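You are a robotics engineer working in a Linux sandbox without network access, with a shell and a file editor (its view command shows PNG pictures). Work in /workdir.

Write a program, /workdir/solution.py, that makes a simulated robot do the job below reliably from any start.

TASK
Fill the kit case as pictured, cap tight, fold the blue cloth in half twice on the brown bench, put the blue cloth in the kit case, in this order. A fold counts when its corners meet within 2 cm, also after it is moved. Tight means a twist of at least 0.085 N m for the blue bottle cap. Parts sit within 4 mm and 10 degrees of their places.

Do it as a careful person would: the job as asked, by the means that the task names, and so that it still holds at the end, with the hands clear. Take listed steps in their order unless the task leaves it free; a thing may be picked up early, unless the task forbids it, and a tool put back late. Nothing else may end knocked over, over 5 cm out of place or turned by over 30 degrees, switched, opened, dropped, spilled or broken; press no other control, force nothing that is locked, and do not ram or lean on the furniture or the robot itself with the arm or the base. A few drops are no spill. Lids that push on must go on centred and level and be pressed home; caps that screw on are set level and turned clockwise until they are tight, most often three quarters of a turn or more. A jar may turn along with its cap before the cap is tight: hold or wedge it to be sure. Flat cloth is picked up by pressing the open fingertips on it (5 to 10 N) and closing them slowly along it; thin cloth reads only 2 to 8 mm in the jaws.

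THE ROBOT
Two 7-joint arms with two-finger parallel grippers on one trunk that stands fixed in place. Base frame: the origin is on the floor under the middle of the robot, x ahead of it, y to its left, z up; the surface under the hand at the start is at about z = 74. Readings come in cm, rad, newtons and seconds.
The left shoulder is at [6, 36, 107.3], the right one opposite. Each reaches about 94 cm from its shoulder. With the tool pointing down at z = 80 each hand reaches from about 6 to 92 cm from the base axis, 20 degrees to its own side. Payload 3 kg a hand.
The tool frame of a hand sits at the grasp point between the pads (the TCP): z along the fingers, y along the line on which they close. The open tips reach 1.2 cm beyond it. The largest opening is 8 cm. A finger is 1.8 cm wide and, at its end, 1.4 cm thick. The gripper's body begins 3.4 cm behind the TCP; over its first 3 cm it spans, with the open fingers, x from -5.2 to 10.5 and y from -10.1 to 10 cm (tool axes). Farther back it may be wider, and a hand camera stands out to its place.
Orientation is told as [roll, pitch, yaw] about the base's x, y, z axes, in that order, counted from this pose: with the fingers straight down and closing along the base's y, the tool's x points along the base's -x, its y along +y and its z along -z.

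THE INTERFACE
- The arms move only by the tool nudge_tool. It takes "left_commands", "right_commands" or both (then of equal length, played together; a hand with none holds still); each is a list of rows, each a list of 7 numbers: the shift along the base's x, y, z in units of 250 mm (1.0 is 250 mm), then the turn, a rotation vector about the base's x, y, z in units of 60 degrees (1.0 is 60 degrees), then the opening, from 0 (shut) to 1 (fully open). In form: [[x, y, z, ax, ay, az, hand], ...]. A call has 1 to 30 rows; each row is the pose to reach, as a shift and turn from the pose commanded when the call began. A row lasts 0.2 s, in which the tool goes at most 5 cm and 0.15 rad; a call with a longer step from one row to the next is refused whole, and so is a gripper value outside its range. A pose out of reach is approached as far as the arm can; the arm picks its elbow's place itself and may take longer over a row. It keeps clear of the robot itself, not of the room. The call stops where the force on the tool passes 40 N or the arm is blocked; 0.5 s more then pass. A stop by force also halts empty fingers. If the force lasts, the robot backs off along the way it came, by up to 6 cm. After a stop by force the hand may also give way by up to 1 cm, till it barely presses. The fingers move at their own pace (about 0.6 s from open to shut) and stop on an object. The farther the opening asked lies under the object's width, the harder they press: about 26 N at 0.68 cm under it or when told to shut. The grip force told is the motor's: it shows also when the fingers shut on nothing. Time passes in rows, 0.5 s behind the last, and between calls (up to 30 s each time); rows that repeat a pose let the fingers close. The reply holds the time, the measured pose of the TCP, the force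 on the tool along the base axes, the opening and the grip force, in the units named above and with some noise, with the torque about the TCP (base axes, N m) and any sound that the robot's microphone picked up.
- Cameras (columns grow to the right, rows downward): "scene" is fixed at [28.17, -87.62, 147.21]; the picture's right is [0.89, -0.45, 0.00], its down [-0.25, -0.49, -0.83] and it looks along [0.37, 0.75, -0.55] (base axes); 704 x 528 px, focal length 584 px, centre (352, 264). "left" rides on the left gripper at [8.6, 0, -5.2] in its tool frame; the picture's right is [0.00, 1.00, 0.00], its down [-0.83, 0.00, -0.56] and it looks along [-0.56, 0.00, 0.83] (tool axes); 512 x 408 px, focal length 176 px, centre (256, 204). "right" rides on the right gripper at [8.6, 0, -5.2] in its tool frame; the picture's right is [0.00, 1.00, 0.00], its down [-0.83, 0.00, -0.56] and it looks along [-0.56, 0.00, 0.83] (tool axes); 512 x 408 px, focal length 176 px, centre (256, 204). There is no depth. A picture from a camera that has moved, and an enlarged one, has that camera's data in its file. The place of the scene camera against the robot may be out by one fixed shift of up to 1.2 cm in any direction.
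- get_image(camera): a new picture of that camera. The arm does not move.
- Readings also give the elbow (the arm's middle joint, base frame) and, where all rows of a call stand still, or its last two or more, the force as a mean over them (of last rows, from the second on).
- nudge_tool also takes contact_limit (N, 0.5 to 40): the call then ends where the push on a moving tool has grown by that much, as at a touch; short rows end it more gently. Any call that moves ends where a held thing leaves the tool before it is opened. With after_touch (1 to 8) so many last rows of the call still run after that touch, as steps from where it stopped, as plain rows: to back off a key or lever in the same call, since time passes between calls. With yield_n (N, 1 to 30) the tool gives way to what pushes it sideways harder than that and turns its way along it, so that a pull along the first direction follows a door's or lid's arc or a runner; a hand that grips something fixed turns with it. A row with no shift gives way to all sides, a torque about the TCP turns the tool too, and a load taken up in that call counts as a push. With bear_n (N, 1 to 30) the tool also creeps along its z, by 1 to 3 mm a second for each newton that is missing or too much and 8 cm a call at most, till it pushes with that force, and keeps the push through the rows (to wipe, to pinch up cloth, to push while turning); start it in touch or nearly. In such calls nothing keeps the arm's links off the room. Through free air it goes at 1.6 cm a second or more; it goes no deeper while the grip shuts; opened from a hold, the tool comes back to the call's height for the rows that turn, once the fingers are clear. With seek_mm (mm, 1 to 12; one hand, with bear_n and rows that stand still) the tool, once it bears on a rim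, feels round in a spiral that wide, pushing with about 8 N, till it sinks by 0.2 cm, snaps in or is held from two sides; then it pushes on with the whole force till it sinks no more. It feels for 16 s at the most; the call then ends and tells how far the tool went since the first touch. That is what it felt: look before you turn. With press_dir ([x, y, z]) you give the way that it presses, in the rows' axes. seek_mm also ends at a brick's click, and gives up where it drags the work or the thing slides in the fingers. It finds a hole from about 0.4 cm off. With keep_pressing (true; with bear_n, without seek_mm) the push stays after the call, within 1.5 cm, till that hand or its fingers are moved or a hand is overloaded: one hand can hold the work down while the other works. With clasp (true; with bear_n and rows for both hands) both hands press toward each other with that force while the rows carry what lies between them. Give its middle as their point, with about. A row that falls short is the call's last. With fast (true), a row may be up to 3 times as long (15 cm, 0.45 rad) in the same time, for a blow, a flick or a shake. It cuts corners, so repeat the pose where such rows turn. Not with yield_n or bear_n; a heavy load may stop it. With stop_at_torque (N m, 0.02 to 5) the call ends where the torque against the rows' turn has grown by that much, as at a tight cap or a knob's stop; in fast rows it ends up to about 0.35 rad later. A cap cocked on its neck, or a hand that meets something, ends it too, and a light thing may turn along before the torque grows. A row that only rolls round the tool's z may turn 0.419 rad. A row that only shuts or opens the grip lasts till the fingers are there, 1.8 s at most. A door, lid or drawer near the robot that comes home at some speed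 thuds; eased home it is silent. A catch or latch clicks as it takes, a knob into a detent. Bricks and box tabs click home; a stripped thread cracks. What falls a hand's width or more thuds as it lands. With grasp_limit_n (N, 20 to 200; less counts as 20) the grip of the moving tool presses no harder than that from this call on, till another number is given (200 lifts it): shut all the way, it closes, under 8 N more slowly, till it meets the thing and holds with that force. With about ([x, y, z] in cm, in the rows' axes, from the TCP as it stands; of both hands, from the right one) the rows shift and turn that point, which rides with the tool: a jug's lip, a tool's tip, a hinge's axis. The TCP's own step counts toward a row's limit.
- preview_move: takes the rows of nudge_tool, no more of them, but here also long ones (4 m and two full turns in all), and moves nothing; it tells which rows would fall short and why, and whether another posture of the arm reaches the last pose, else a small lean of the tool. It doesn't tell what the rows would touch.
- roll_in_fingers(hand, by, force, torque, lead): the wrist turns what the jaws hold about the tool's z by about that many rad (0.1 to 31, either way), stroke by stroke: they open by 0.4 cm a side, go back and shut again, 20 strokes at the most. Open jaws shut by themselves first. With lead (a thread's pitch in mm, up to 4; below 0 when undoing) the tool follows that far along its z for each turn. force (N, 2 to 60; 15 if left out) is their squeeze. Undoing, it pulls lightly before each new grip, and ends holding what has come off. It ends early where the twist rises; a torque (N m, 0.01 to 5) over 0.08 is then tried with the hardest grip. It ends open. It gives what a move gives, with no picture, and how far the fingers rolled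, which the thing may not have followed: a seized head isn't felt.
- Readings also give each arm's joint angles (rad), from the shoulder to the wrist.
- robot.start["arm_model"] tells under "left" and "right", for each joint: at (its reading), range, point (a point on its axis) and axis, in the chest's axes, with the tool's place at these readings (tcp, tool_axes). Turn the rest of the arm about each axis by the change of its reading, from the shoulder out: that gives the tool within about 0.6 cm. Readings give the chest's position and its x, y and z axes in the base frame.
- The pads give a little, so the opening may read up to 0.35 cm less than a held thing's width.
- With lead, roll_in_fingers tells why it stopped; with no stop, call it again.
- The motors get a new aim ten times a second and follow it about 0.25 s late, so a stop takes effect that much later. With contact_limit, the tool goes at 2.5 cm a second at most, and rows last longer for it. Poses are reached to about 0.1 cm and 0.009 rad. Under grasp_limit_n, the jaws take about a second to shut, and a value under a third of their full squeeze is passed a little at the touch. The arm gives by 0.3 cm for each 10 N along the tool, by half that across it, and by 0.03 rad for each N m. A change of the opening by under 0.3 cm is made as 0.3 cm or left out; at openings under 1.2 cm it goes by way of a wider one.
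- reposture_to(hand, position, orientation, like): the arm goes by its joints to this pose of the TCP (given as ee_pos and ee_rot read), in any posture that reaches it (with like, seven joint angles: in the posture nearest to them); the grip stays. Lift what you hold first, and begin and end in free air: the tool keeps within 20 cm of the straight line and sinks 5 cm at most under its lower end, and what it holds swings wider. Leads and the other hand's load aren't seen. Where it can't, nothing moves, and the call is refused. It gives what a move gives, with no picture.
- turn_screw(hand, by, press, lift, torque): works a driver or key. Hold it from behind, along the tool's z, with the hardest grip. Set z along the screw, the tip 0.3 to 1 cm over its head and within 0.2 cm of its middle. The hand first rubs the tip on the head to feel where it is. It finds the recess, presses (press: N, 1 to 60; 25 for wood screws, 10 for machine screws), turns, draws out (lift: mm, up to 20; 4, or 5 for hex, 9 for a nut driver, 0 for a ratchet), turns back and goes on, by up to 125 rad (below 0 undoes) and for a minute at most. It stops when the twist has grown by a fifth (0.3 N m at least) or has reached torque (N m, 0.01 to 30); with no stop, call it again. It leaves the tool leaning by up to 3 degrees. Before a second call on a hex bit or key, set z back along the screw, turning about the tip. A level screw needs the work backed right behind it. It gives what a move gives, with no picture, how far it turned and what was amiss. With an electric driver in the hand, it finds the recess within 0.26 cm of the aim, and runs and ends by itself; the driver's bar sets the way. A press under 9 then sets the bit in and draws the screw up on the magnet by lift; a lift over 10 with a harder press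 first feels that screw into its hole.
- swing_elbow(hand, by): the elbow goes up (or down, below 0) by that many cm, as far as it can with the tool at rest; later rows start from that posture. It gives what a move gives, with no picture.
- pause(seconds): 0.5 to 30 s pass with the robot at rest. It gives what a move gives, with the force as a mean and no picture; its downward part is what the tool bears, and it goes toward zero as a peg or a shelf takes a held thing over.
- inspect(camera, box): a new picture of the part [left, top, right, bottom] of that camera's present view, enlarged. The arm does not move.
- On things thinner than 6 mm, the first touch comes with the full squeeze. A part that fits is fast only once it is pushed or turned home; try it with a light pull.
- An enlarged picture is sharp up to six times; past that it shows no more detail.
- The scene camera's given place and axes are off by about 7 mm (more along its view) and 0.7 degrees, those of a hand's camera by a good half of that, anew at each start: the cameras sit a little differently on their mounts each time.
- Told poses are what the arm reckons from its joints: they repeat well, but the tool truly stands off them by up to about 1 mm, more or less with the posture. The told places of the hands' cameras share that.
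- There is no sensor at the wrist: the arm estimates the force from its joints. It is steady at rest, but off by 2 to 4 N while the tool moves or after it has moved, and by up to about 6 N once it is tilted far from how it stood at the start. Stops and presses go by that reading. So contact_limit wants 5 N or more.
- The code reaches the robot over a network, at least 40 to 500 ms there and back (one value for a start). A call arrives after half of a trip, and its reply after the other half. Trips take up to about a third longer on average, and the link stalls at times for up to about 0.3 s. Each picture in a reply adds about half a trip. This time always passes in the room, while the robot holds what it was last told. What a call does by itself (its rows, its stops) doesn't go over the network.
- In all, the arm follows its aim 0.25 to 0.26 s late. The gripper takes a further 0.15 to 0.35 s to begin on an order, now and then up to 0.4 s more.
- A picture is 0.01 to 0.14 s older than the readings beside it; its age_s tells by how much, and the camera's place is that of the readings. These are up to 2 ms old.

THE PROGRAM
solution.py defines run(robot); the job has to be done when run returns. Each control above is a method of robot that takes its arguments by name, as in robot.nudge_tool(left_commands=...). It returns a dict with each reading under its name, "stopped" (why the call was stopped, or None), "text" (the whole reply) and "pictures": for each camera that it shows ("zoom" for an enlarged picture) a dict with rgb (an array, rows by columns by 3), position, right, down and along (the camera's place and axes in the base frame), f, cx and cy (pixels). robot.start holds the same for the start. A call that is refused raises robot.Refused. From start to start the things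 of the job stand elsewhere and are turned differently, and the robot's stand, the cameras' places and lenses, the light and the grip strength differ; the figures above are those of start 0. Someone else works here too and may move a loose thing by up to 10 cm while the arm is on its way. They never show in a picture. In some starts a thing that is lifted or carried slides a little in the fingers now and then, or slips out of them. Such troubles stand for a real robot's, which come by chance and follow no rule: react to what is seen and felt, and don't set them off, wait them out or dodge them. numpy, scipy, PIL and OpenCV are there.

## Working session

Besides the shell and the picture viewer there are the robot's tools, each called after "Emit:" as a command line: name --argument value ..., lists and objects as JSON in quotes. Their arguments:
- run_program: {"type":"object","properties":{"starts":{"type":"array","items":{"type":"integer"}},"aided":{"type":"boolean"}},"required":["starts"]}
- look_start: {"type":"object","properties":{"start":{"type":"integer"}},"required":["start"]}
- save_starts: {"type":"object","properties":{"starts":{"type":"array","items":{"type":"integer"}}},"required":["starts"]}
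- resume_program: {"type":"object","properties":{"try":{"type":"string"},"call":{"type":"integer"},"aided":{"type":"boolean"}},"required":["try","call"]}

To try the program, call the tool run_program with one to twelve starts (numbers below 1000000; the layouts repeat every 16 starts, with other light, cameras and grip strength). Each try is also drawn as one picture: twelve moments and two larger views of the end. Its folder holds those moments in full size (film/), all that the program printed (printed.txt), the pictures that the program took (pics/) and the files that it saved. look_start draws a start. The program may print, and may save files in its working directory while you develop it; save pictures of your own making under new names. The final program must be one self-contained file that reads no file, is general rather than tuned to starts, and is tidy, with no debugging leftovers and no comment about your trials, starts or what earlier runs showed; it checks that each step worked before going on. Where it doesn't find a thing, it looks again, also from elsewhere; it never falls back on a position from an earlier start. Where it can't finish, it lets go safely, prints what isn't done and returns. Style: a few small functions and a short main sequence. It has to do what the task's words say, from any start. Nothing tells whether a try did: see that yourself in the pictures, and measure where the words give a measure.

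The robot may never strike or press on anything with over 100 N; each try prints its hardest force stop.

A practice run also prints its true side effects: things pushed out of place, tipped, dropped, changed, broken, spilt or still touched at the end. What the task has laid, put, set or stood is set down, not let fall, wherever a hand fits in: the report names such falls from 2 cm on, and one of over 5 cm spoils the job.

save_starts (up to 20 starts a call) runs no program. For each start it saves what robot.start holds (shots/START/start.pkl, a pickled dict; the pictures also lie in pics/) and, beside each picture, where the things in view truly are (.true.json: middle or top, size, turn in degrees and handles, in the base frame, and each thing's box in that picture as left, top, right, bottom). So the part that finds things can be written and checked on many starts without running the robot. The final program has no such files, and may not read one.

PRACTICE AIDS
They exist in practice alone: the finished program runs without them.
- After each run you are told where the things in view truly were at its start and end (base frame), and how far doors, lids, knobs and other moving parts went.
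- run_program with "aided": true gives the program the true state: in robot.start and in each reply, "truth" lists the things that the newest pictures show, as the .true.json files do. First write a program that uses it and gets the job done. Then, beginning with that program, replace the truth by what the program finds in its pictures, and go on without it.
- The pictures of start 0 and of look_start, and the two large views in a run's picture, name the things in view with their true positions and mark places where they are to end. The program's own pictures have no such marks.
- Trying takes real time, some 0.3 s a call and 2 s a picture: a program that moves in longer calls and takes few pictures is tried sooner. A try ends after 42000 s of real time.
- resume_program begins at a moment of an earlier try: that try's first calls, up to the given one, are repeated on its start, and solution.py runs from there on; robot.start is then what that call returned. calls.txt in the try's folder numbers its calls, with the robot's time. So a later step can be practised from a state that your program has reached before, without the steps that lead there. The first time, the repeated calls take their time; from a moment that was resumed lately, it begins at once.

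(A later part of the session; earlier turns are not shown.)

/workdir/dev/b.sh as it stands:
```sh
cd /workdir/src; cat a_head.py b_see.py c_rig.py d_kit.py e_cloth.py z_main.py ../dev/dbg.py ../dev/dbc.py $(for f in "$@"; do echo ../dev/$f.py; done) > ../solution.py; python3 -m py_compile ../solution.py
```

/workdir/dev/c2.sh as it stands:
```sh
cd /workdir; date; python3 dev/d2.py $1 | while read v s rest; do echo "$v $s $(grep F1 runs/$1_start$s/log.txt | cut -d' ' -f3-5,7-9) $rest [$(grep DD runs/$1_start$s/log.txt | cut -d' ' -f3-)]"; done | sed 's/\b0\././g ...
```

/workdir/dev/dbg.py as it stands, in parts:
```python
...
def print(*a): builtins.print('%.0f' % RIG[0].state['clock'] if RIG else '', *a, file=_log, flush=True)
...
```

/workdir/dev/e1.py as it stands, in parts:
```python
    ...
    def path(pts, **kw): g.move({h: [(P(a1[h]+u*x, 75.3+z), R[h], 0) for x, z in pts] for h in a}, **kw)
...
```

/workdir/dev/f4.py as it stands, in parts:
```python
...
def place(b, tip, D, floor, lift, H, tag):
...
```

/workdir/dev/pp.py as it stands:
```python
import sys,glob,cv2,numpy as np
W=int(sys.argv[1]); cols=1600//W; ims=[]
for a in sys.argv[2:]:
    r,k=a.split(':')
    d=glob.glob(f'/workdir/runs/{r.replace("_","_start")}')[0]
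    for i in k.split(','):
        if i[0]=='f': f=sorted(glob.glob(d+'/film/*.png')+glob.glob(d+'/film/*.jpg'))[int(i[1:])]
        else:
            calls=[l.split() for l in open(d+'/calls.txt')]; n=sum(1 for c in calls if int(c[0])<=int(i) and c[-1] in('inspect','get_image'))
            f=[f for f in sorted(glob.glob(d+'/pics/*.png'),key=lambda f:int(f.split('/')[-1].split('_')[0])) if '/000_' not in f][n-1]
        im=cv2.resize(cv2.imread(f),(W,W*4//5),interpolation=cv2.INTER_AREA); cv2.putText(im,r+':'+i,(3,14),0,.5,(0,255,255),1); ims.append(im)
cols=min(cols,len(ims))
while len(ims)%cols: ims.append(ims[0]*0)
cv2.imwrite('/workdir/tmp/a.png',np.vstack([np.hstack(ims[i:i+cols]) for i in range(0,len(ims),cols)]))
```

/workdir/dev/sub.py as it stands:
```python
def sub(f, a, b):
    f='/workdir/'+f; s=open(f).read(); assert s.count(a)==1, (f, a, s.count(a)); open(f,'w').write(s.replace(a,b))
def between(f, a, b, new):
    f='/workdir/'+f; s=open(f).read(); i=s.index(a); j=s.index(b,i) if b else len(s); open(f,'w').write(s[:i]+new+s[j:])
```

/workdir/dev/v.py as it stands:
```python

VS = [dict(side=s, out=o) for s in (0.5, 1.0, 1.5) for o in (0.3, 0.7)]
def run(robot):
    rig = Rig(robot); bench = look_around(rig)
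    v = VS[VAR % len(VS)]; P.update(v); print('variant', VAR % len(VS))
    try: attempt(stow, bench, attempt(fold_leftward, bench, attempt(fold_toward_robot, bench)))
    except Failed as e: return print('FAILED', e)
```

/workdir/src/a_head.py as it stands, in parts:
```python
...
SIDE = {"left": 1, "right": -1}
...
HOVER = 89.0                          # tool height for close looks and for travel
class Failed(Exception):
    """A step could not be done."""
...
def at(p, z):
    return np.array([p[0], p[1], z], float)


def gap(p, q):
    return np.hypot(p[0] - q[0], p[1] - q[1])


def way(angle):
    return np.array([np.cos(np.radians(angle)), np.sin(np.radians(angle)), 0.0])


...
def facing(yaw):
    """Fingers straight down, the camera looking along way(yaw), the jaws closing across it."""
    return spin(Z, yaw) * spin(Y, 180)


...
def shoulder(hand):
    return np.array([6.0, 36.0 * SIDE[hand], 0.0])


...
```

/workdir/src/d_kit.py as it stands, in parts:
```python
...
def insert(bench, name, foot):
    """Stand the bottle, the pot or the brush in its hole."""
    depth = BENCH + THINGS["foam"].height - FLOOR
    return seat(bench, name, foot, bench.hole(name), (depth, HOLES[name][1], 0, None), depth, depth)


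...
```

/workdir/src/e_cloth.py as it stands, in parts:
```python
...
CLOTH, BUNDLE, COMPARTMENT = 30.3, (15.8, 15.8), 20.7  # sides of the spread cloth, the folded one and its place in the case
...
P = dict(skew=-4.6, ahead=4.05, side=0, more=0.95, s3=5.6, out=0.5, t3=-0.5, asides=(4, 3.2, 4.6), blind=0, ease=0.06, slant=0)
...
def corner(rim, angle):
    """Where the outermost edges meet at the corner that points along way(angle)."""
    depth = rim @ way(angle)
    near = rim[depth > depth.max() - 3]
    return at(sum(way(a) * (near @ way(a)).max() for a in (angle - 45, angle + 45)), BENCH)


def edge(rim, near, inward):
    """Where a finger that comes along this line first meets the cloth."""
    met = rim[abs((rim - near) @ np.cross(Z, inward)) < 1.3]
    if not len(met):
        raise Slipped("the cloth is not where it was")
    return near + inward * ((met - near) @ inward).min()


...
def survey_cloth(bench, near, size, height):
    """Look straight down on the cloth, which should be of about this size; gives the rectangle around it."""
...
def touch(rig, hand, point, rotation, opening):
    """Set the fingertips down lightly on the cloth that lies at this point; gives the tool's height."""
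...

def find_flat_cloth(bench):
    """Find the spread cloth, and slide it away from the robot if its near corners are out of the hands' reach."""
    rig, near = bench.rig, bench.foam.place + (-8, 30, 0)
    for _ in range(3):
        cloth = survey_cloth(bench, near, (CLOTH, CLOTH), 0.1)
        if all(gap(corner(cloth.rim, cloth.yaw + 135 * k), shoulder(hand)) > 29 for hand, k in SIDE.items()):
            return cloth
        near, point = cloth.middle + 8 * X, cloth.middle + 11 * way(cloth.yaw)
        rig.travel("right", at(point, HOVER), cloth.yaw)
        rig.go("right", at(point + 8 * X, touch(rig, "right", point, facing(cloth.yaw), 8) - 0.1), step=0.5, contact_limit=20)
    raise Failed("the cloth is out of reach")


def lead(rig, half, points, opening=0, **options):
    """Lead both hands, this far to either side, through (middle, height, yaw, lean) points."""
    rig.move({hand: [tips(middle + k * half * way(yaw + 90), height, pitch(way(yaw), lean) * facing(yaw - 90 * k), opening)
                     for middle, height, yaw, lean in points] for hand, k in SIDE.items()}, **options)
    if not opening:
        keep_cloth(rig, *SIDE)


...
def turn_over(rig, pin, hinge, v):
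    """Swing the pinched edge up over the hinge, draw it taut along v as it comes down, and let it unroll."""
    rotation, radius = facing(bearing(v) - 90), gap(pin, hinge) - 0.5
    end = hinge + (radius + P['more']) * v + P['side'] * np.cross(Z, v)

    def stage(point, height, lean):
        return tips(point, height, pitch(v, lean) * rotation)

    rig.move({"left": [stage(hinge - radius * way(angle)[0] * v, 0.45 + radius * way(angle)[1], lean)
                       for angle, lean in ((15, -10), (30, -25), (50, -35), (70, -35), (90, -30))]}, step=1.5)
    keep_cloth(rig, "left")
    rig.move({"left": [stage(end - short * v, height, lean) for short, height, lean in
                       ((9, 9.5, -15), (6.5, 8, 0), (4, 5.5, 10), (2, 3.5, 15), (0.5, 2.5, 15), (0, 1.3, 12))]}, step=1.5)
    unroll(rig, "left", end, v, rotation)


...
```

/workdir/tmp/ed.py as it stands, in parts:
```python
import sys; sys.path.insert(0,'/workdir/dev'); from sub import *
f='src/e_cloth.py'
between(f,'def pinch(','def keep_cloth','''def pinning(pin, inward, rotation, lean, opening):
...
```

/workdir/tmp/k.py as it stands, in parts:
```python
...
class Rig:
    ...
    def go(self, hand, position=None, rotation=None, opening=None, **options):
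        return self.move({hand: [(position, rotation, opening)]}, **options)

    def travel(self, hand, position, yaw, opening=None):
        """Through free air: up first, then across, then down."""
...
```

View /workdir/tmp/a.png

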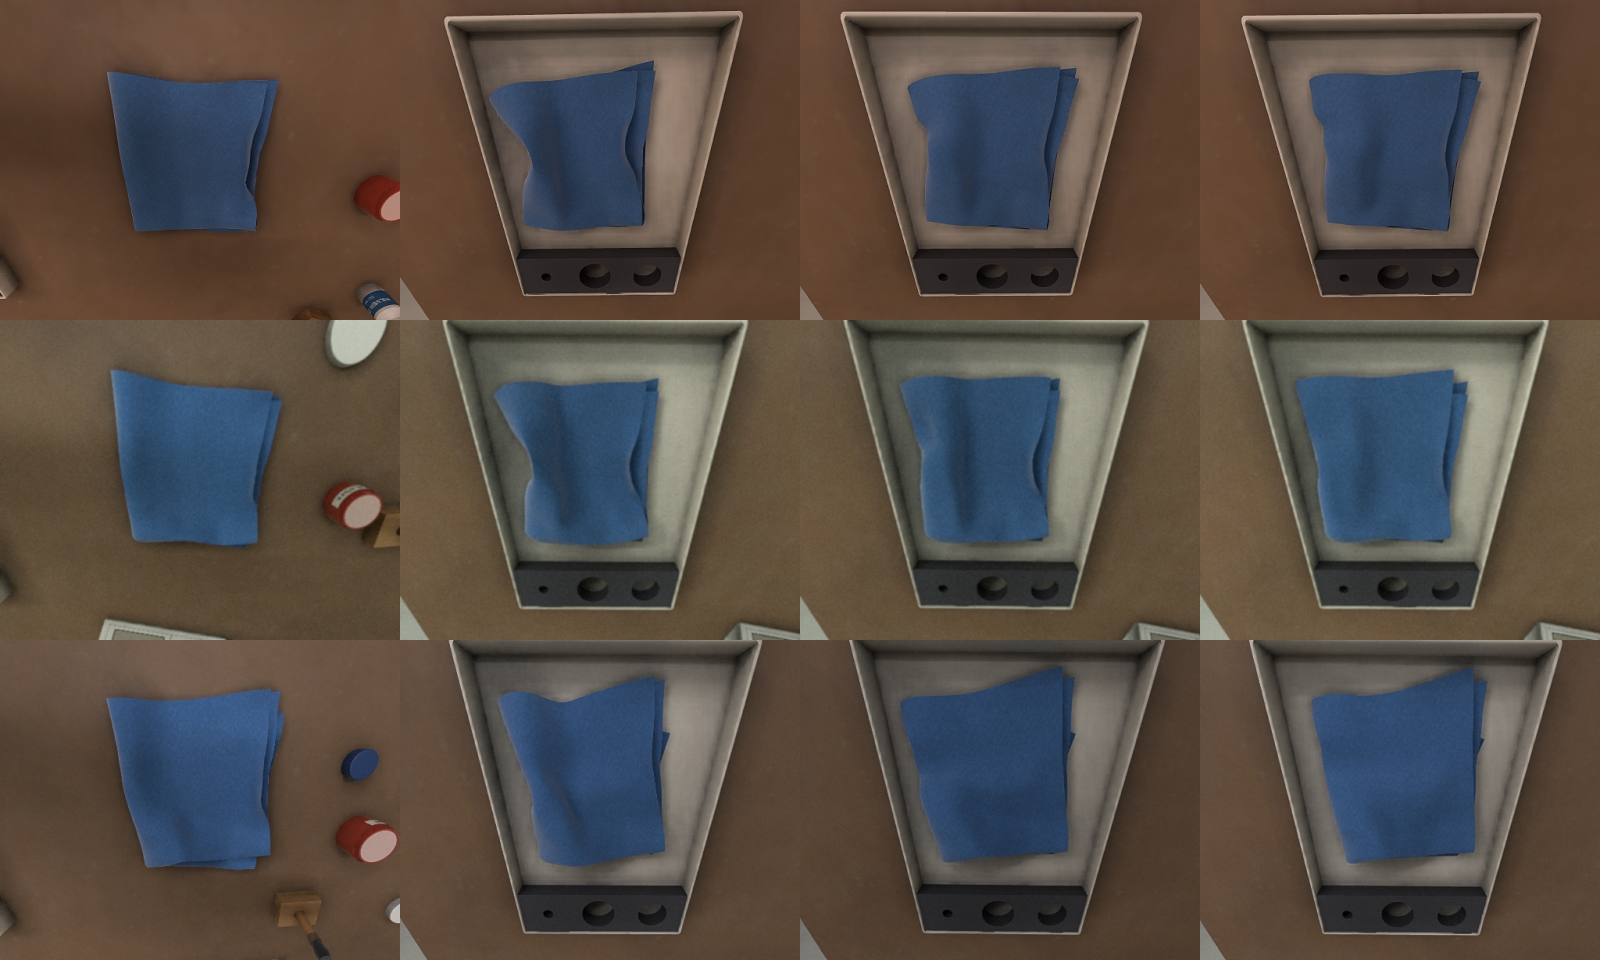

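```bash
cd /workdir; grep -n inspect runs/176_start1/calls.txt | sed -n '14,26p' | tr '\n' ';'; python3 dev/pp.py 400 176_1:44,54,64,74; ls -d runs/*_start{7,23,39,295,311,279,273,289,305} 2>/dev/null | tail -8
```

```text
31:31 62.8 s inspect;33:33 65.9 s inspect;35:35 68.3 s inspect;37:37 71.4 s inspect;39:39 75.3 s inspect;43:43 86.9 s inspect;45:45 89.0 s inspect;47:47 93.3 s inspect;54:54 110.1 s inspect;64:64 131.3 s inspect;74:74 152.6 s inspect;83:83 176.4 s inspect;94:94 213.3 s inspect;runs/100_start273
runs/100_start279
runs/101_start7
runs/103_start279
runs/151_start289
runs/151_start295
runs/161_start295
runs/162_start311
```

View /workdir/tmp/a.png

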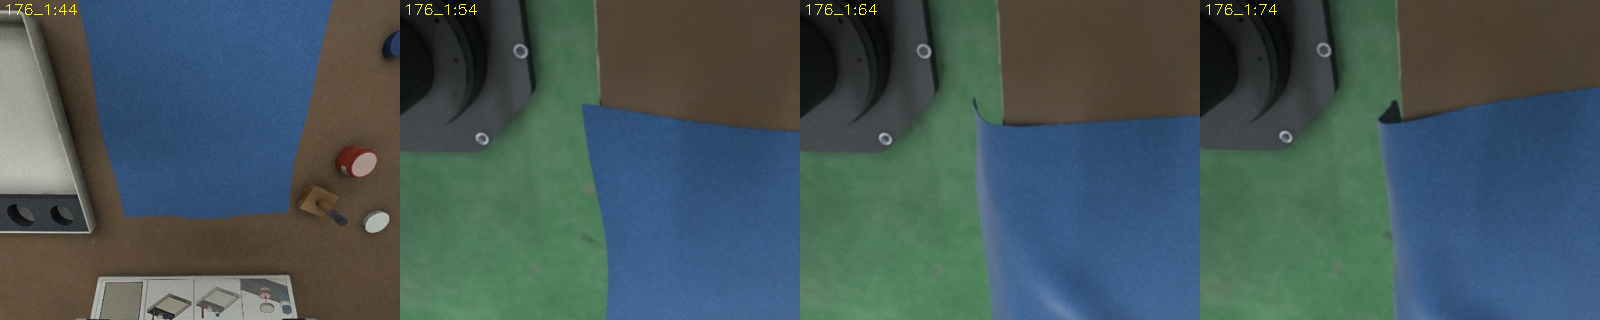

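```bash
cd /workdir; python3 - <<'E'
import sys; sys.path.insert(0,'dev')
from sub import *
f='src/e_cloth.py'
between(f,"def find_flat_cloth","def lead",'''def find_flat_cloth(bench):
    """Find the spread cloth, and slide it away from the robot while a near corner is out of reach or at the bench's edge."""
    rig, near, front = bench.rig, bench.foam.place + (-8, 30, 0), bench.foam.place[0] - 28.5
    for _ in range(5):
        cloth = survey_cloth(bench, near, (CLOTH, CLOTH), 0.1)
        ends = {hand: corner(cloth.rim, cloth.yaw + 135 * k) for hand, k in SIDE.items()}
        if all(gap(end, shoulder(hand)) > 29 and end[0] > front for hand, end in ends.items()):
            return cloth
        near, point = cloth.middle + 5 * X, cloth.middle + 11 * way(cloth.yaw)
        rig.travel("right", at(point, HOVER), cloth.yaw)
        rig.go("right", at(point + 5 * X, touch(rig, "right", point, facing(cloth.yaw), 8) - 0.1), step=0.5, contact_limit=20)
    raise Failed("the cloth is out of reach")


''')
sub(f," + P['side'] * np.cross(Z, v)","")
sub(f," side=0,","")
sub('dev/v.py',"[dict(side=s, out=o) for s in (0.5, 1.0, 1.5) for o in (0.3, 0.7)]","[dict(slant=s, out=o) for o in (0.5, 2.0) for s in (5, 12, 20)]")
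E
python3 - <<'E'
import numpy as np
print(np.hypot(60.6+11+5-6, -1.2+36))
E
sh dev/b.sh u v full
```

```text
78.71086329090794
```

Emit:
run_program --starts '[1,10,23,28,33,45,49,58,71,76,81,93]' --aided true

```text
start 1: the program ran to its end; ended at 325 s after 142 calls; force stops 0; side effects: none; picture: runs/177_start1/film.png
truly, at the start (base frame, cm): silver dip bottle middle [55.4, 30.1, 77.6], turned 78.0 degrees; red polish pot middle [65.5, 22.0, 76.1], turned 85.0 degrees; round brush middle [71.9, 18.4, 79.2], turned 70.0 degrees; blue bottle cap middle [52.2, 22.5, 74.8], turned 43.0 degrees; white pot lid middle [76.3, 31.2, 74.5], turned -166.0 degrees; blue cloth middle [60.6, -1.2, 74.0], its own corners [[44.3, 13.9, 74.1], [45.5, -16.3, 74.1], [75.9, -15.7, 74.1], [74.7, 14.5, 74.1]], 100% lying open; brown bench top [79.0, -2.0, 74.0], turned -90.0 degrees; kit case top [61.0, -32.0, 74.4], turned -90.0 degrees; kit case middle [64.0, -32.0, 75.5], turned -90.0 degrees; brush block middle [71.9, 18.4, 75.2], turned -110.0 degrees
truly, at the end (base frame, cm): silver dip bottle middle [55.4, 30.1, 77.6], turned 78.0 degrees; red polish pot middle [65.5, 22.0, 76.1], turned 85.0 degrees; round brush middle [71.9, 18.4, 79.2], turned 70.0 degrees; blue bottle cap middle [52.2, 22.5, 74.8], turned 43.0 degrees; white pot lid middle [76.3, 31.2, 74.5], turned -166.0 degrees; blue cloth middle [60.9, -33.4, 74.9], its own corners [[53.0, -26.7, 74.5], [54.0, -26.7, 75.3], [53.3, -27.1, 75.4], [53.4, -26.8, 74.5]], 26% lying open; brown bench top [79.0, -2.0, 74.0], turned -90.0 degrees; kit case top [61.0, -32.0, 74.4], turned -90.0 degrees; kit case middle [64.0, -32.0, 75.5], turned -90.0 degrees

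start 10: the program ran to its end; ended at 321 s after 134 calls; force stops 0; side effects: none; picture: runs/177_start10/film.png
truly, at the start (base frame, cm): silver dip bottle middle [39.0, 36.8, 77.6], turned -144.0 degrees; red polish pot middle [48.9, 32.5, 76.1], turned -74.0 degrees; round brush middle [51.5, 39.3, 79.2], turned 96.0 degrees; blue bottle cap middle [42.9, 53.5, 74.8], turned 52.0 degrees; white pot lid middle [35.7, 28.7, 74.5], turned -115.0 degrees; blue cloth middle [53.0, 6.7, 74.0], its own corners [[36.9, 22.0, 74.1], [37.7, -8.2, 74.1], [68.1, -8.0, 74.1], [67.3, 22.2, 74.1]], 100% lying open; brown bench top [64.0, 8.0, 74.0], turned -90.0 degrees; kit case top [46.0, -22.0, 74.4], turned -90.0 degrees; brush block middle [51.5, 39.3, 75.2], turned -84.0 degrees; kit case middle [49.0, -22.0, 75.5], turned -90.0 degrees
truly, at the end (base frame, cm): silver dip bottle middle [39.0, 36.8, 77.6], turned -144.0 degrees; red polish pot middle [48.9, 32.5, 76.1], turned -74.0 degrees; round brush middle [51.5, 39.3, 79.2], turned 96.0 degrees; blue bottle cap middle [42.9, 53.5, 74.8], turned 52.0 degrees; white pot lid middle [35.7, 28.7, 74.5], turned -115.0 degrees; blue cloth middle [45.9, -23.0, 75.0], its own corners [[38.8, -16.0, 74.6], [39.5, -15.8, 75.4], [38.3, -17.1, 75.4], [39.0, -15.9, 74.6]], 25% lying open; brown bench top [64.0, 8.0, 74.0], turned -90.0 degrees; kit case top [46.0, -22.0, 74.4], turned -90.0 degrees; kit case middle [49.0, -22.0, 75.5], turned -90.0 degrees; brush block middle [51.5, 39.3, 75.2], turned -84.0 degrees

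start 23: the program ran to its end; ended at 393 s after 162 calls; force stops 0; side effects: none; picture: runs/177_start23/film.png
truly, at the start (base frame, cm): silver dip bottle middle [37.9, 48.3, 77.6], turned 138.0 degrees; red polish pot middle [33.7, 35.4, 76.1], turned 39.0 degrees; round brush middle [58.9, 23.6, 79.2], turned 81.0 degrees; blue bottle cap middle [48.4, 21.5, 74.8], turned -63.0 degrees; white pot lid middle [31.5, 24.8, 74.5], turned -101.0 degrees; blue cloth middle [36.0, 3.5, 74.0], its own corners [[19.7, 18.6, 74.1], [20.9, -11.6, 74.1], [51.3, -11.0, 74.1], [50.1, 19.2, 74.1]], 100% lying open; brown bench top [54.0, 3.0, 74.0], turned -90.0 degrees; kit case top [36.0, -27.0, 74.4], turned -90.0 degrees; care kit leaflet middle [76.8, -5.4, 87.3], turned -91.0 degrees; brush block middle [58.9, 23.6, 75.2], turned -99.0 degrees; kit case middle [39.0, -27.0, 75.5], turned -90.0 degrees
truly, at the end (base frame, cm): silver dip bottle middle [37.9, 48.3, 77.6], turned 138.0 degrees; red polish pot middle [33.7, 35.4, 76.1], turned 39.0 degrees; round brush middle [58.9, 23.6, 79.2], turned 81.0 degrees; blue bottle cap middle [48.4, 21.5, 74.8], turned -63.0 degrees; white pot lid middle [31.5, 24.8, 74.5], turned -101.0 degrees; blue cloth middle [35.5, -27.8, 74.9], its own corners [[27.8, -20.5, 74.6], [29.0, -20.3, 75.4], [28.2, -22.0, 75.7], [28.6, -20.6, 74.5]], 25% lying open; brown bench top [54.0, 3.0, 74.0], turned -90.0 degrees; kit case top [36.0, -27.0, 74.4], turned -90.0 degrees; kit case middle [39.0, -27.0, 75.5], turned -90.0 degrees; care kit leaflet middle [76.8, -5.4, 87.3], turned -91.0 degrees

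start 28: the program ran to its end; ended at 275 s after 127 calls; force stops 0; side effects: none; picture: runs/177_start28/film.png
truly, at the start (base frame, cm): silver dip bottle middle [64.6, 27.8, 77.6], turned -18.0 degrees; red polish pot middle [48.7, 21.5, 76.1], turned 161.0 degrees; round brush middle [70.7, 20.5, 79.2], turned 67.0 degrees; blue bottle cap middle [58.5, 32.6, 74.8], turned -101.0 degrees; white pot lid middle [44.9, 28.4, 74.5], turned -148.0 degrees; blue cloth middle [49.7, -7.0, 74.0], its own corners [[31.3, 5.4, 74.1], [37.2, -24.3, 74.1], [67.1, -18.9, 74.1], [61.2, 10.8, 74.1]], 100% lying open; brown bench top [64.0, -7.0, 74.0], turned -90.0 degrees; kit case top [46.0, -37.0, 74.4], turned -90.0 degrees; care kit leaflet middle [84.4, -12.4, 87.3], turned -87.0 degrees; kit case middle [49.0, -37.0, 75.5], turned -90.0 degrees; brush block middle [70.7, 20.5, 75.2], turned -113.0 degrees
truly, at the end (base frame, cm): silver dip bottle middle [64.6, 27.8, 77.6], turned -18.0 degrees; red polish pot middle [48.7, 21.5, 76.1], turned 161.0 degrees; round brush middle [70.7, 20.5, 79.2], turned 67.0 degrees; blue bottle cap middle [58.5, 32.6, 74.8], turned -101.0 degrees; white pot lid middle [44.9, 28.4, 74.5], turned -148.0 degrees; blue cloth middle [45.3, -38.5, 75.0], its own corners [[36.8, -32.4, 74.5], [38.0, -32.0, 74.9], [37.7, -32.7, 75.1], [37.6, -32.2, 74.5]], 25% lying open; brown bench top [64.0, -7.0, 74.0], turned -90.0 degrees; kit case top [46.0, -37.0, 74.4], turned -90.0 degrees; kit case middle [49.0, -37.0, 75.5], turned -90.0 degrees; care kit leaflet middle [84.4, -12.4, 87.3], turned -87.0 degrees

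start 33: the program ran to its end; ended at 301 s after 147 calls; force stops 0; side effects: none; picture: runs/177_start33/film.png
truly, at the start (base frame, cm): silver dip bottle middle [55.4, 30.1, 77.6], turned 78.0 degrees; red polish pot middle [65.5, 22.0, 76.1], turned 85.0 degrees; round brush middle [71.9, 18.4, 79.2], turned 70.0 degrees; blue bottle cap middle [52.2, 22.5, 74.8], turned 43.0 degrees; white pot lid middle [76.3, 31.2, 74.5], turned -166.0 degrees; blue cloth middle [60.6, -1.2, 74.0], its own corners [[44.3, 13.9, 74.1], [45.5, -16.3, 74.1], [75.9, -15.7, 74.1], [74.7, 14.5, 74.1]], 100% lying open; brown bench top [79.0, -2.0, 74.0], turned -90.0 degrees; kit case top [61.0, -32.0, 74.4], turned -90.0 degrees; brush block middle [71.9, 18.4, 75.2], turned -110.0 degrees; kit case middle [64.0, -32.0, 75.5], turned -90.0 degrees
truly, at the end (base frame, cm): silver dip bottle middle [55.4, 30.1, 77.6], turned 78.0 degrees; red polish pot middle [65.5, 22.0, 76.1], turned 85.0 degrees; round brush middle [71.9, 18.4, 79.2], turned 70.0 degrees; blue bottle cap middle [52.2, 22.5, 74.8], turned 43.0 degrees; white pot lid middle [76.3, 31.2, 74.5], turned -166.0 degrees; blue cloth middle [61.6, -31.3, 75.0], its own corners [[54.9, -23.3, 74.5], [56.0, -23.4, 75.2], [54.8, -24.3, 75.2], [55.3, -23.5, 74.5]], 26% lying open; brown bench top [79.0, -2.0, 74.0], turned -90.0 degrees; kit case top [61.0, -32.0, 74.4], turned -90.0 degrees; kit case middle [64.0, -32.0, 75.5], turned -90.0 degrees

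start 45: the program ran to its end; ended at 283 s after 128 calls; force stops 0; side effects: none; picture: runs/177_start45/film.png
truly, at the start (base frame, cm): silver dip bottle middle [49.0, 33.4, 77.6], turned 43.0 degrees; red polish pot middle [53.9, 23.8, 76.1], turned -135.0 degrees; round brush middle [63.9, 19.2, 79.2], turned 95.0 degrees; blue bottle cap middle [47.2, 21.2, 74.8], turned 39.0 degrees; white pot lid middle [64.5, 34.8, 74.5], turned 169.0 degrees; blue cloth middle [57.0, -3.2, 74.0], its own corners [[39.2, 10.2, 74.1], [43.6, -19.8, 74.1], [73.7, -16.0, 74.1], [69.4, 13.9, 74.1]], 100% lying open; brown bench top [69.0, -2.0, 74.0], turned -90.0 degrees; kit case top [51.0, -32.0, 74.4], turned -90.0 degrees; brush block middle [63.9, 19.2, 75.2], turned -85.0 degrees; kit case middle [54.0, -32.0, 75.5], turned -90.0 degrees; care kit leaflet middle [88.5, 1.6, 87.3], turned -79.0 degrees
truly, at the end (base frame, cm): silver dip bottle middle [49.0, 33.4, 77.6], turned 43.0 degrees; red polish pot middle [53.9, 23.8, 76.1], turned -135.0 degrees; round brush middle [63.9, 19.2, 79.2], turned 95.0 degrees; blue bottle cap middle [47.2, 21.2, 74.8], turned 39.0 degrees; white pot lid middle [64.5, 34.8, 74.5], turned 169.0 degrees; blue cloth middle [52.1, -31.5, 75.0], its own corners [[45.8, -23.2, 74.6], [46.9, -23.3, 75.3], [45.9, -24.3, 75.4], [46.0, -23.4, 74.5]], 25% lying open; brown bench top [69.0, -2.0, 74.0], turned -90.0 degrees; kit case top [51.0, -32.0, 74.4], turned -90.0 degrees; kit case middle [54.0, -32.0, 75.5], turned -90.0 degrees

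start 49: the program ran to its end; ended at 250 s after 133 calls; force stops 0; side effects: none; picture: runs/177_start49/film.png
truly, at the start (base frame, cm): silver dip bottle middle [55.4, 30.1, 77.6], turned 78.0 degrees; red polish pot middle [65.5, 22.0, 76.1], turned 85.0 degrees; round brush middle [71.9, 18.4, 79.2], turned 70.0 degrees; blue bottle cap middle [52.2, 22.5, 74.8], turned 43.0 degrees; white pot lid middle [76.3, 31.2, 74.5], turned -166.0 degrees; blue cloth middle [60.6, -1.2, 74.0], its own corners [[44.3, 13.9, 74.1], [45.5, -16.3, 74.1], [75.9, -15.7, 74.1], [74.7, 14.5, 74.1]], 100% lying open; brown bench top [79.0, -2.0, 74.0], turned -90.0 degrees; kit case top [61.0, -32.0, 74.4], turned -90.0 degrees; kit case middle [64.0, -32.0, 75.5], turned -90.0 degrees; brush block middle [71.9, 18.4, 75.2], turned -110.0 degrees
truly, at the end (base frame, cm): silver dip bottle middle [55.4, 30.1, 77.6], turned 78.0 degrees; red polish pot middle [65.5, 22.0, 76.1], turned 85.0 degrees; round brush middle [71.9, 18.4, 79.2], turned 70.0 degrees; blue bottle cap middle [52.2, 22.5, 74.8], turned 43.0 degrees; white pot lid middle [76.3, 31.2, 74.5], turned -166.0 degrees; blue cloth middle [60.7, -33.0, 74.9], its own corners [[52.6, -26.3, 74.6], [53.9, -26.1, 75.2], [53.7, -26.4, 75.3], [53.1, -26.1, 74.6]], 25% lying open; brown bench top [79.0, -2.0, 74.0], turned -90.0 degrees; kit case top [61.0, -32.0, 74.4], turned -90.0 degrees; kit case middle [64.0, -32.0, 75.5], turned -90.0 degrees

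start 58: the program ran to its end; ended at 261 s after 123 calls; force stops 0; side effects: none; picture: runs/177_start58/film.png
truly, at the start (base frame, cm): silver dip bottle middle [39.0, 36.8, 77.6], turned -144.0 degrees; red polish pot middle [48.9, 32.5, 76.1], turned -74.0 degrees; round brush middle [51.5, 39.3, 79.2], turned 96.0 degrees; blue bottle cap middle [42.9, 53.5, 74.8], turned 52.0 degrees; white pot lid middle [35.7, 28.7, 74.5], turned -115.0 degrees; blue cloth middle [53.0, 6.7, 74.0], its own corners [[36.9, 22.0, 74.1], [37.7, -8.2, 74.1], [68.1, -8.0, 74.1], [67.3, 22.2, 74.1]], 100% lying open; brown bench top [64.0, 8.0, 74.0], turned -90.0 degrees; kit case top [46.0, -22.0, 74.4], turned -90.0 degrees; brush block middle [51.5, 39.3, 75.2], turned -84.0 degrees; kit case middle [49.0, -22.0, 75.5], turned -90.0 degrees; care kit leaflet middle [82.1, 19.6, 87.3], turned -103.0 degrees
truly, at the end (base frame, cm): silver dip bottle middle [39.0, 36.8, 77.6], turned -144.0 degrees; red polish pot middle [48.9, 32.5, 76.1], turned -74.0 degrees; round brush middle [51.5, 39.3, 79.2], turned 96.0 degrees; blue bottle cap middle [42.9, 53.5, 74.8], turned 52.0 degrees; white pot lid middle [42.7, 31.0, 74.5], turned -115.0 degrees; blue cloth middle [45.6, -23.1, 74.9], its own corners [[37.4, -16.7, 74.7], [38.6, -16.4, 74.8], [38.2, -16.7, 74.9], [37.9, -16.4, 74.6]], 26% lying open; brown bench top [64.0, 8.0, 74.0], turned -90.0 degrees; kit case top [46.0, -22.0, 74.4], turned -90.0 degrees; kit case middle [49.0, -22.0, 75.5], turned -90.0 degrees; brush block middle [51.5, 39.3, 75.2], turned -84.0 degrees

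start 71: the program ran to its end; ended at 477 s after 202 calls; force stops 0; side effects: none; picture: runs/177_start71/film.png
truly, at the start (base frame, cm): silver dip bottle middle [37.9, 48.3, 77.6], turned 138.0 degrees; red polish pot middle [33.7, 35.4, 76.1], turned 39.0 degrees; round brush middle [58.9, 23.6, 79.2], turned 81.0 degrees; blue bottle cap middle [48.4, 21.5, 74.8], turned -63.0 degrees; white pot lid middle [31.5, 24.8, 74.5], turned -101.0 degrees; blue cloth middle [36.0, 3.5, 74.0], its own corners [[19.7, 18.6, 74.1], [20.9, -11.6, 74.1], [51.3, -11.0, 74.1], [50.1, 19.2, 74.1]], 100% lying open; brown bench top [54.0, 3.0, 74.0], turned -90.0 degrees; kit case top [36.0, -27.0, 74.4], turned -90.0 degrees; care kit leaflet middle [76.8, -5.4, 87.3], turned -91.0 degrees; brush block middle [58.9, 23.6, 75.2], turned -99.0 degrees; kit case middle [39.0, -27.0, 75.5], turned -90.0 degrees
truly, at the end (base frame, cm): silver dip bottle middle [37.9, 48.3, 77.6], turned 138.0 degrees; red polish pot middle [33.7, 35.4, 76.1], turned 39.0 degrees; round brush middle [58.9, 23.6, 79.2], turned 81.0 degrees; blue bottle cap middle [48.4, 21.5, 74.8], turned -63.0 degrees; white pot lid middle [31.5, 24.8, 74.5], turned -101.0 degrees; blue cloth middle [35.7, -28.5, 74.9], its own corners [[27.5, -21.9, 74.6], [28.7, -21.6, 75.0], [29.0, -21.7, 75.1], [27.9, -21.7, 74.5]], 26% lying open; brown bench top [54.0, 3.0, 74.0], turned -90.0 degrees; kit case top [36.0, -27.0, 74.4], turned -90.0 degrees; kit case middle [39.0, -27.0, 75.5], turned -90.0 degrees; care kit leaflet middle [76.8, -5.4, 87.3], turned -91.0 degrees

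start 76: the program ran to its end; ended at 262 s after 123 calls; force stops 0; side effects: none; picture: runs/177_start76/film.png
truly, at the start (base frame, cm): silver dip bottle middle [64.6, 27.9, 77.6], turned -18.0 degrees; red polish pot middle [48.7, 21.5, 76.1], turned 161.0 degrees; round brush middle [70.7, 20.5, 79.2], turned 67.0 degrees; blue bottle cap middle [58.5, 32.6, 74.8], turned -101.0 degrees; white pot lid middle [44.9, 28.4, 74.5], turned -148.0 degrees; blue cloth middle [49.7, -7.0, 74.0], its own corners [[31.3, 5.4, 74.1], [37.2, -24.3, 74.1], [67.1, -18.9, 74.1], [61.2, 10.8, 74.1]], 100% lying open; brown bench top [64.0, -7.0, 74.0], turned -90.0 degrees; kit case top [46.0, -37.0, 74.4], turned -90.0 degrees; care kit leaflet middle [84.4, -12.3, 87.3], turned -87.0 degrees; brush block middle [70.7, 20.5, 75.2], turned -113.0 degrees; kit case middle [49.0, -37.0, 75.5], turned -90.0 degrees
truly, at the end (base frame, cm): silver dip bottle middle [64.6, 27.9, 77.6], turned -18.0 degrees; red polish pot middle [48.7, 21.5, 76.1], turned 161.0 degrees; round brush middle [70.7, 20.5, 79.2], turned 67.0 degrees; blue bottle cap middle [58.5, 32.6, 74.8], turned -101.0 degrees; white pot lid middle [44.9, 28.4, 74.5], turned -148.0 degrees; blue cloth middle [45.7, -39.2, 74.9], its own corners [[37.3, -32.8, 74.7], [38.6, -32.5, 75.0], [38.2, -33.0, 75.0], [37.9, -32.5, 74.5]], 25% lying open; brown bench top [64.0, -7.0, 74.0], turned -90.0 degrees; kit case top [46.0, -37.0, 74.4], turned -90.0 degrees; kit case middle [49.0, -37.0, 75.5], turned -90.0 degrees

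start 81: the program ran to its end; ended at 429 s after 198 calls; force stops 0; side effects: none; picture: runs/177_start81/film.png
truly, at the start (base frame, cm): silver dip bottle middle [55.4, 30.1, 77.6], turned 78.0 degrees; red polish pot middle [65.5, 22.0, 76.1], turned 85.0 degrees; round brush middle [71.9, 18.4, 79.2], turned 70.0 degrees; blue bottle cap middle [52.2, 22.5, 74.8], turned 43.0 degrees; white pot lid middle [76.3, 31.2, 74.5], turned -166.0 degrees; blue cloth middle [60.6, -1.2, 74.0], its own corners [[44.3, 13.9, 74.1], [45.5, -16.3, 74.1], [75.9, -15.7, 74.1], [74.7, 14.5, 74.1]], 100% lying open; brown bench top [79.0, -2.0, 74.0], turned -90.0 degrees; kit case top [61.0, -32.0, 74.4], turned -90.0 degrees; kit case middle [64.0, -32.0, 75.5], turned -90.0 degrees; brush block middle [71.9, 18.4, 75.2], turned -110.0 degrees; care kit leaflet middle [99.2, -2.7, 87.3], turned -89.0 degrees
truly, at the end (base frame, cm): silver dip bottle middle [55.4, 30.1, 77.6], turned 78.0 degrees; red polish pot middle [65.5, 22.0, 76.1], turned 85.0 degrees; round brush middle [71.9, 18.4, 79.2], turned 70.0 degrees; blue bottle cap middle [52.2, 22.5, 74.8], turned 43.0 degrees; white pot lid middle [76.3, 31.2, 74.5], turned -166.0 degrees; blue cloth middle [58.0, -0.9, 74.2], its own corners [[43.5, 11.5, 73.6], [47.2, -17.1, 74.4], [74.6, -13.5, 74.1], [69.1, 15.4, 74.1]], 95% lying open; brown bench top [79.0, -2.0, 74.0], turned -90.0 degrees; kit case top [61.0, -32.0, 74.4], turned -90.0 degrees; brush block middle [71.9, 18.4, 75.2], turned -110.0 degrees; kit case middle [64.0, -32.0, 75.5], turned -90.0 degrees

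start 93: the program ran to its end; ended at 271 s after 121 calls; force stops 0; side effects: none; picture: runs/177_start93/film.png
truly, at the start (base frame, cm): silver dip bottle middle [49.0, 33.3, 77.6], turned 43.0 degrees; red polish pot middle [53.9, 23.8, 76.1], turned -135.0 degrees; round brush middle [63.9, 19.2, 79.2], turned 95.0 degrees; blue bottle cap middle [47.2, 21.2, 74.8], turned 39.0 degrees; white pot lid middle [64.6, 34.8, 74.5], turned 169.0 degrees; blue cloth middle [57.0, -3.2, 74.0], its own corners [[39.2, 10.1, 74.1], [43.6, -19.8, 74.1], [73.7, -16.0, 74.1], [69.4, 13.9, 74.1]], 100% lying open; brown bench top [69.0, -2.0, 74.0], turned -90.0 degrees; kit case top [51.0, -32.0, 74.4], turned -90.0 degrees; brush block middle [63.9, 19.2, 75.2], turned -85.0 degrees; kit case middle [54.0, -32.0, 75.5], turned -90.0 degrees
truly, at the end (base frame, cm): silver dip bottle middle [49.0, 33.3, 77.6], turned 43.0 degrees; red polish pot middle [53.9, 23.8, 76.1], turned -135.0 degrees; round brush middle [63.9, 19.2, 79.2], turned 95.0 degrees; blue bottle cap middle [47.2, 21.2, 74.8], turned 39.0 degrees; white pot lid middle [64.6, 34.8, 74.5], turned 169.0 degrees; blue cloth middle [50.8, -33.7, 74.9], its own corners [[42.8, -26.9, 74.6], [43.7, -26.8, 74.9], [43.8, -26.9, 75.0], [43.4, -26.8, 74.5]], 25% lying open; brown bench top [69.0, -2.0, 74.0], turned -90.0 degrees; kit case top [51.0, -32.0, 74.4], turned -90.0 degrees; kit case middle [54.0, -32.0, 75.5], turned -90.0 degrees
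```

```bash
cd /workdir; sh dev/c2.sh 177; echo; cat runs/177_start81/log.txt | cut -c1-120; head -12 runs/177_start71/log.txt | cut -c1-120; head -6 runs/177_start23/log.txt | cut -c1-120
```

```text
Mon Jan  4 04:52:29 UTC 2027
0 1 L 6 -5 R 8 3 B -6 2 -3|-2 2 -5 =1.1 dP 0 0 2|1 0 -4 C -4 6 3|1 0 -9 =1.5 t1.4/.14=.38 t0.5/.23=.34 s1.0 .8 .4 > -4 6 0|0 0 -7 =1.2 > -4 6 -1|1 1 -3 =1.3 [75 73 78 70 > 82 81 86 76 > 88 87 90 79]
0 10 L 6 -5 R 6 5 B 4 2 -1|-5 2 -7 =2.4 dP 0 3 5|2 0 -4 C -2 5 2|-1 0 -12 =1.4 t1.5/.08=.3 t0.6/.25=.35 s1.3 1.2 1.3 > -2 5 -4|-1 1 -10 =1.4 > -2 5 -6|-1 1 -13 =1.8 > -2 5 -7|-1 1 -12 =1.8 [74 70 76 67 > 83 80 85 73 > 85 82 87 74]
1 23 L 1 -6 R 3 1 B -10 -3 -2|1 1 -5 =1.3 dP -1 1 1|0 0 -5 C -8 3 2|1 2 -12 =1.8 t1.5/.17=.55 t0.6/.27=.37 s1.4 1.4 1.6 rad) rad) > -8 4 -2|1 3 -13 =1.9 > -9 3 -4|1 2 -15 =2.0 > -8 4 -4|1 3 -14 =1.9 [74 75 75 69 > 80 80 81 72 > 84 85 85 74]
1 28 L 3 -4 R 5 1 B -9 -2 -1|1 -3 -9 =1.5 dP -1 0 -2|0 1 -3 C -8 4 1|-2 0 -14 =1.7 t1.5/.13=.48 t0.5/.22=.4 s1.4 1.0 .6 > -8 4 0|-1 2 -8 =1.3 > -8 4 1|-1 2 -4 =1.3 > -8 4 1|-2 2 -5 =1.3 [76 76 73 67 > 83 83 80 72 > 89 89 87 77]
2 33 L 4 -5 R 9 1 B -6 3 -2|-1 1 -6 =1.2 dP -1 -1 2|1 1 -3 C -5 7 1|2 2 -11 =1.6 t1.5/.15=.44 t0.4/.25=.39 s1.3 .9 1.1 > -5 6 -3|2 2 -7 =1.3 > -5 7 -5|2 1 -9 =1.6 > -4 7 -5|2 1 -8 =1.5 [72 71 74 66 > 82 81 84 73 > 86 85 88 77]
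2 45 L 5 -5 R 6 5 B -5 0 -3|0 3 -4 =.9 dP 0 2 5|0 0 -4 C -3 8 5|1 1 -10 =1.5 t1.4/.11=.42 t1.0/.15=.38 s1.2 1.1 1.3 > -2 8 0|1 1 -9 =1.3 > -3 8 -2|1 1 -12 =1.6 > -2 9 -1|2 1 -9 =1.4 [74 74 77 70 > 82 81 85 74 > 85 85 88 77]
3 49 L 2 -8 R 6 3 B -7 -2 -5|1 5 -2 =.8 dP -1 0 -2|0 0 -7 C -5 8 3|-1 -1 -16 =1.7 t1.2/.13=.32 t0.8/.28=.52 s1.5 .3 > -5 8 6|-2 0 -3 =1.4 [85 86 90 83 > 96 97 101 88 > 99 100 104 90]
3 58 L 7 -6 R 8 3 B -4 4 -1|1 4 -3 =1.0 dP 0 0 -1|0 0 -7 C -5 6 1|-4 -3 -15 =1.5 t1.2/.13=.52 t0.7/.24=.7 s1.0 .1 > -5 7 3|-3 0 -3 =1.2 [87 88 91 84 > 96 97 100 90 > 100 101 104 90]
4 71 L 1 -8 R 8 2 B -6 1 0|-1 0 -7 =1.2 dP -1 0 -1|1 1 -3 C -4 8 8|-3 -1 -12 =1.6 t1.2/.12=.43 t0.7/.23=.55 srad) rad) rad) 1.1 .2 > -4 8 11|-2 1 0 =1.6 [88 87 89 82 > 97 96 98 89 > 102 101 103 92]
4 76 L 7 -5 R 5 6 B -5 -1 -2|-1 0 -4 =.7 dP -1 -1 -3|1 1 -6 C -6 6 1|-4 -3 -16 =1.7 t1.7/.16=.34 t0.9/.23=.68 s1.6 .6 .4 > -6 6 2|-3 0 -6 =1.3 > -6 7 3|-3 0 -5 =1.4 [90 89 90 86 > 97 96 98 91 > 101 101 102 91]
5 81  -- ['t0.5/.16=.21', 't0.7/.16=.04', 't0.7/.15=.17', 't0.4/.18=.22', 't0.4/.22=.22', 't0.3/.15=.23', 't0.4/.16=.28', 't0.3/.17=.23', 't0.3/.17=.68'] []
5 93 L 4 -5 R 7 3 B -7 -1 -3|-1 4 -2 =1.0 dP 0 0 -1|1 1 -7 C -7 1 -3|-2 -3 -17 =1.8 t1.6/.15=.51 t1.0/.19=.66 s1.6 .1 > -6 3 4|-1 0 -1 =1.1 [87 87 92 85 > 98 98 104 90 > 100 100 105 91]
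71 Trying again: the cloth does not lie flat.
81 Trying again: the cloth does not lie flat.
81 Trying again: the cloth does not lie flat.
81 Trying again: the cloth does not lie flat.
81 Trying again: the cloth is not where it was.
81 FAILED the cloth keeps slipping away
runs/177_start71/log.txt:2
.23.23 .22.22 .22.22 .22.22 .21.21 .26.22 .2.23 .22.22 .2.23 .21.24 .21.04.17.22.22.23.28 .2.2 
67 variant 5
94   shut #52 right t0.5/0.16=0.21
110   shut #59 left t0.7/0.16=0.04
129   shut #69 left t0.7/0.15=0.17
156 Trying again: the cloth does not lie flat.
207   shut #101 right t0.4/0.18=0.22
223   shut #108 left t0.4/0.22=0.22
250 Trying again: the cloth does not lie flat.
306   shut #142 right t0.3/0.15=0.23
322   shut #149 left t0.4/0.16=0.28
333 LAY 33 -16 11 26
350 Trying again: the cloth does not lie flat.
400   shut #182 right t0.3/0.17=0.23
415   shut #189 left t0.3/0.17=0.68
423 Trying again: the cloth is not where it was.
429 FAILED the cloth keeps slipping away
57 variant 4
149   shut #68 right t0.8/0.12=0.2
165   shut #75 left t0.3/0.16=0.23
177 LAY 31 1 12 3
192   #85 left hand out of reach, approached as far as the arm can: row 7 (row 7: joint 1, 4 at its end (1 is at the sho
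196 Trying again: the cloth does not lie flat.
198   #87 left hand out of reach, approached as far as the arm can: row 1 (row 1: joint 1, 4 at its end (1 is at the sho
202   #90 left hand out of reach, approached as far as the arm can: row 1 (row 1: joint 1, 4 at its end (1 is at the sho
277   shut #119 right t0.2/0.15=0.2
302   shut #131 left t0.7/0.12=0.2
314 LAY 6 -7 2 -4
338 f1err [ 0.1 -0.8  0.1] [0.8 0.2 0.1] [15.7 30.9]
59 variant 1
154   shut #68 right t0.8/0.15=0.22
170   shut #75 left t0.5/0.17=0.22
183 LAY 12 -3 6 1
206 f1err [ 0.1 -0.6  0.1] [0.3 0.1 0.1] [15.5 31. ]
206 F1 L 1 -6 1 R 3 1 1 size 15.5 drag 0 -2 half 12.5 laid 16 0 1 | 6 -2 1 seen -4 -2 | 0 1 held -5 23 -13 | -5 -24 -11
```

```bash
cd /workdir; grep inspect runs/177_start81/calls.txt | awk '$1>36{printf "%s ",$1}'; echo; grep inspect runs/177_start71/calls.txt | awk '$1>30{printf "%s ",$1}'; echo; grep inspect runs/177_start10/calls.txt | awk '$1>30{printf "%s ",$1}'; grep fold2 runs/177_start10/log.txt;  python3 dev/pp.py 400 177_81:45,54,64,73,94,112,135,154 177_71:61,70,79,80
```

```text
37 39 43 45 47 54 64 73 84 86 94 96 103 112 122 124 133 135 137 144 153 154 165 167 175 177 184 194 
32 35 37 45 54 61 63 70 79 80 94 104 112 114 121 135 136 144 148 150 152 165 170 174 176 180 182 184 193 202 
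32 34 36 38 41 43 50 59 60 67 70 72 74 87 93 96 98 102 104 106 113 120 127 134 213 fold2 x  0.7  0.3  0.1  y  0.0  0.2 -0.8  z 0.1 2.3 2.6 top 3.4 [16.  15.9] SP 2.7
236 fold2 x  0.4  0.2 -0.1  y -0.5  0.2 -0.7  z 0.3 2.1 2.3 top 3.4 [16. 16.] SP 2.4
```

View /workdir/tmp/a.png

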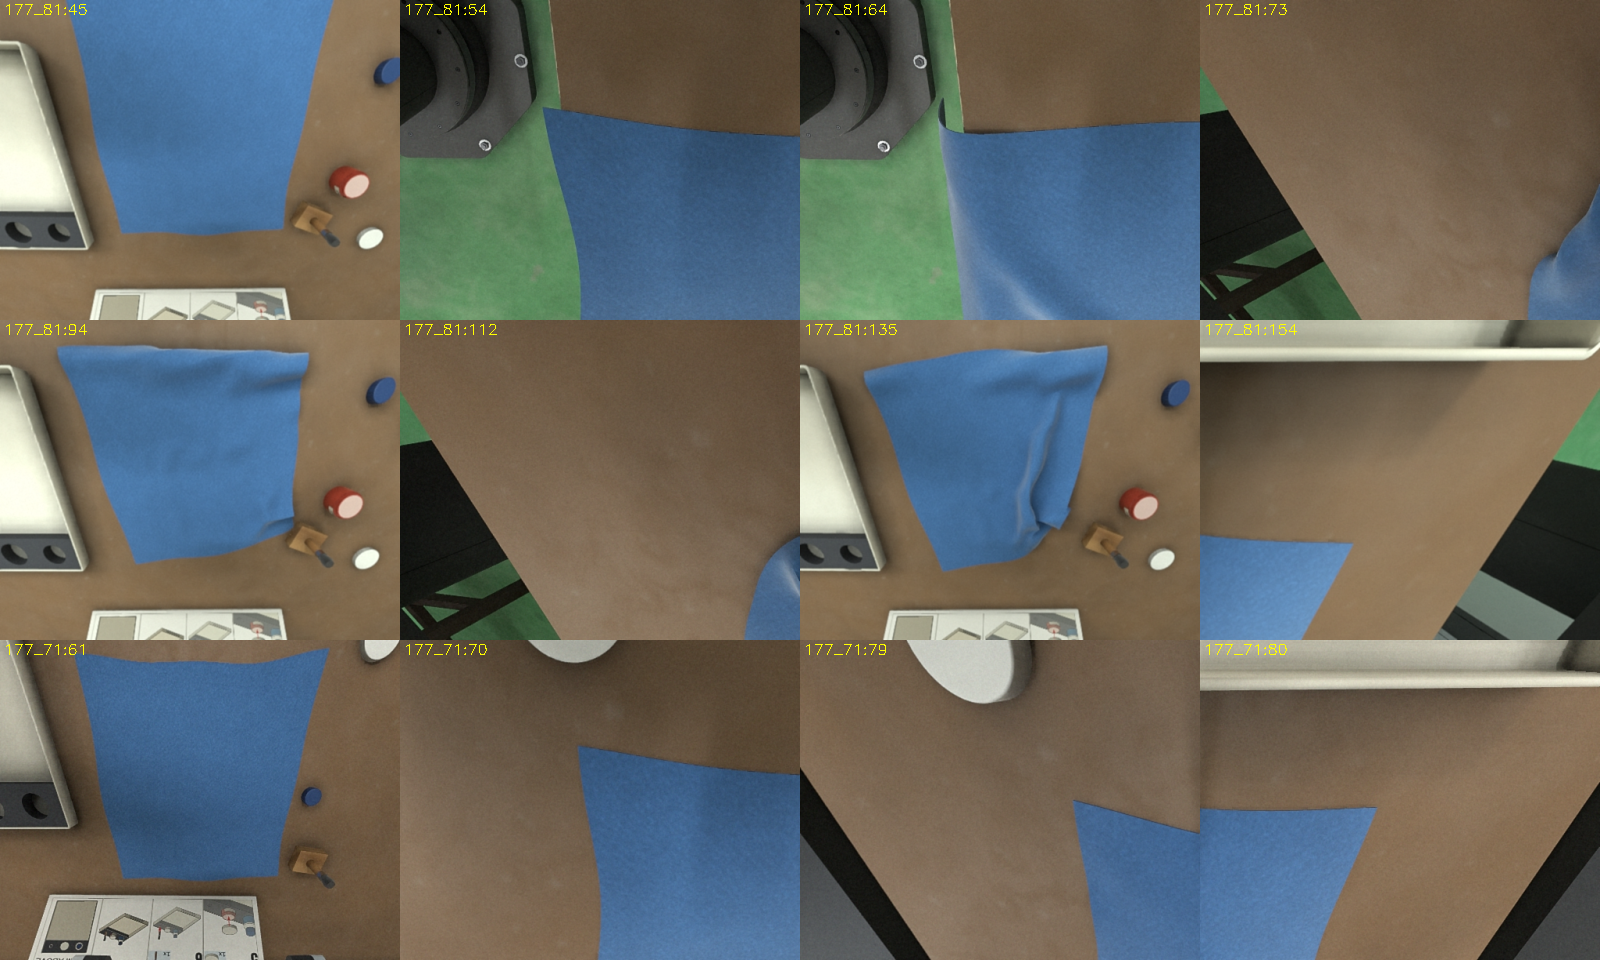

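```bash
cd /workdir; python3 dev/pp.py 400 177_10:67,70,87,93,f7,f8,f9,102
```

```text
(no output)
```

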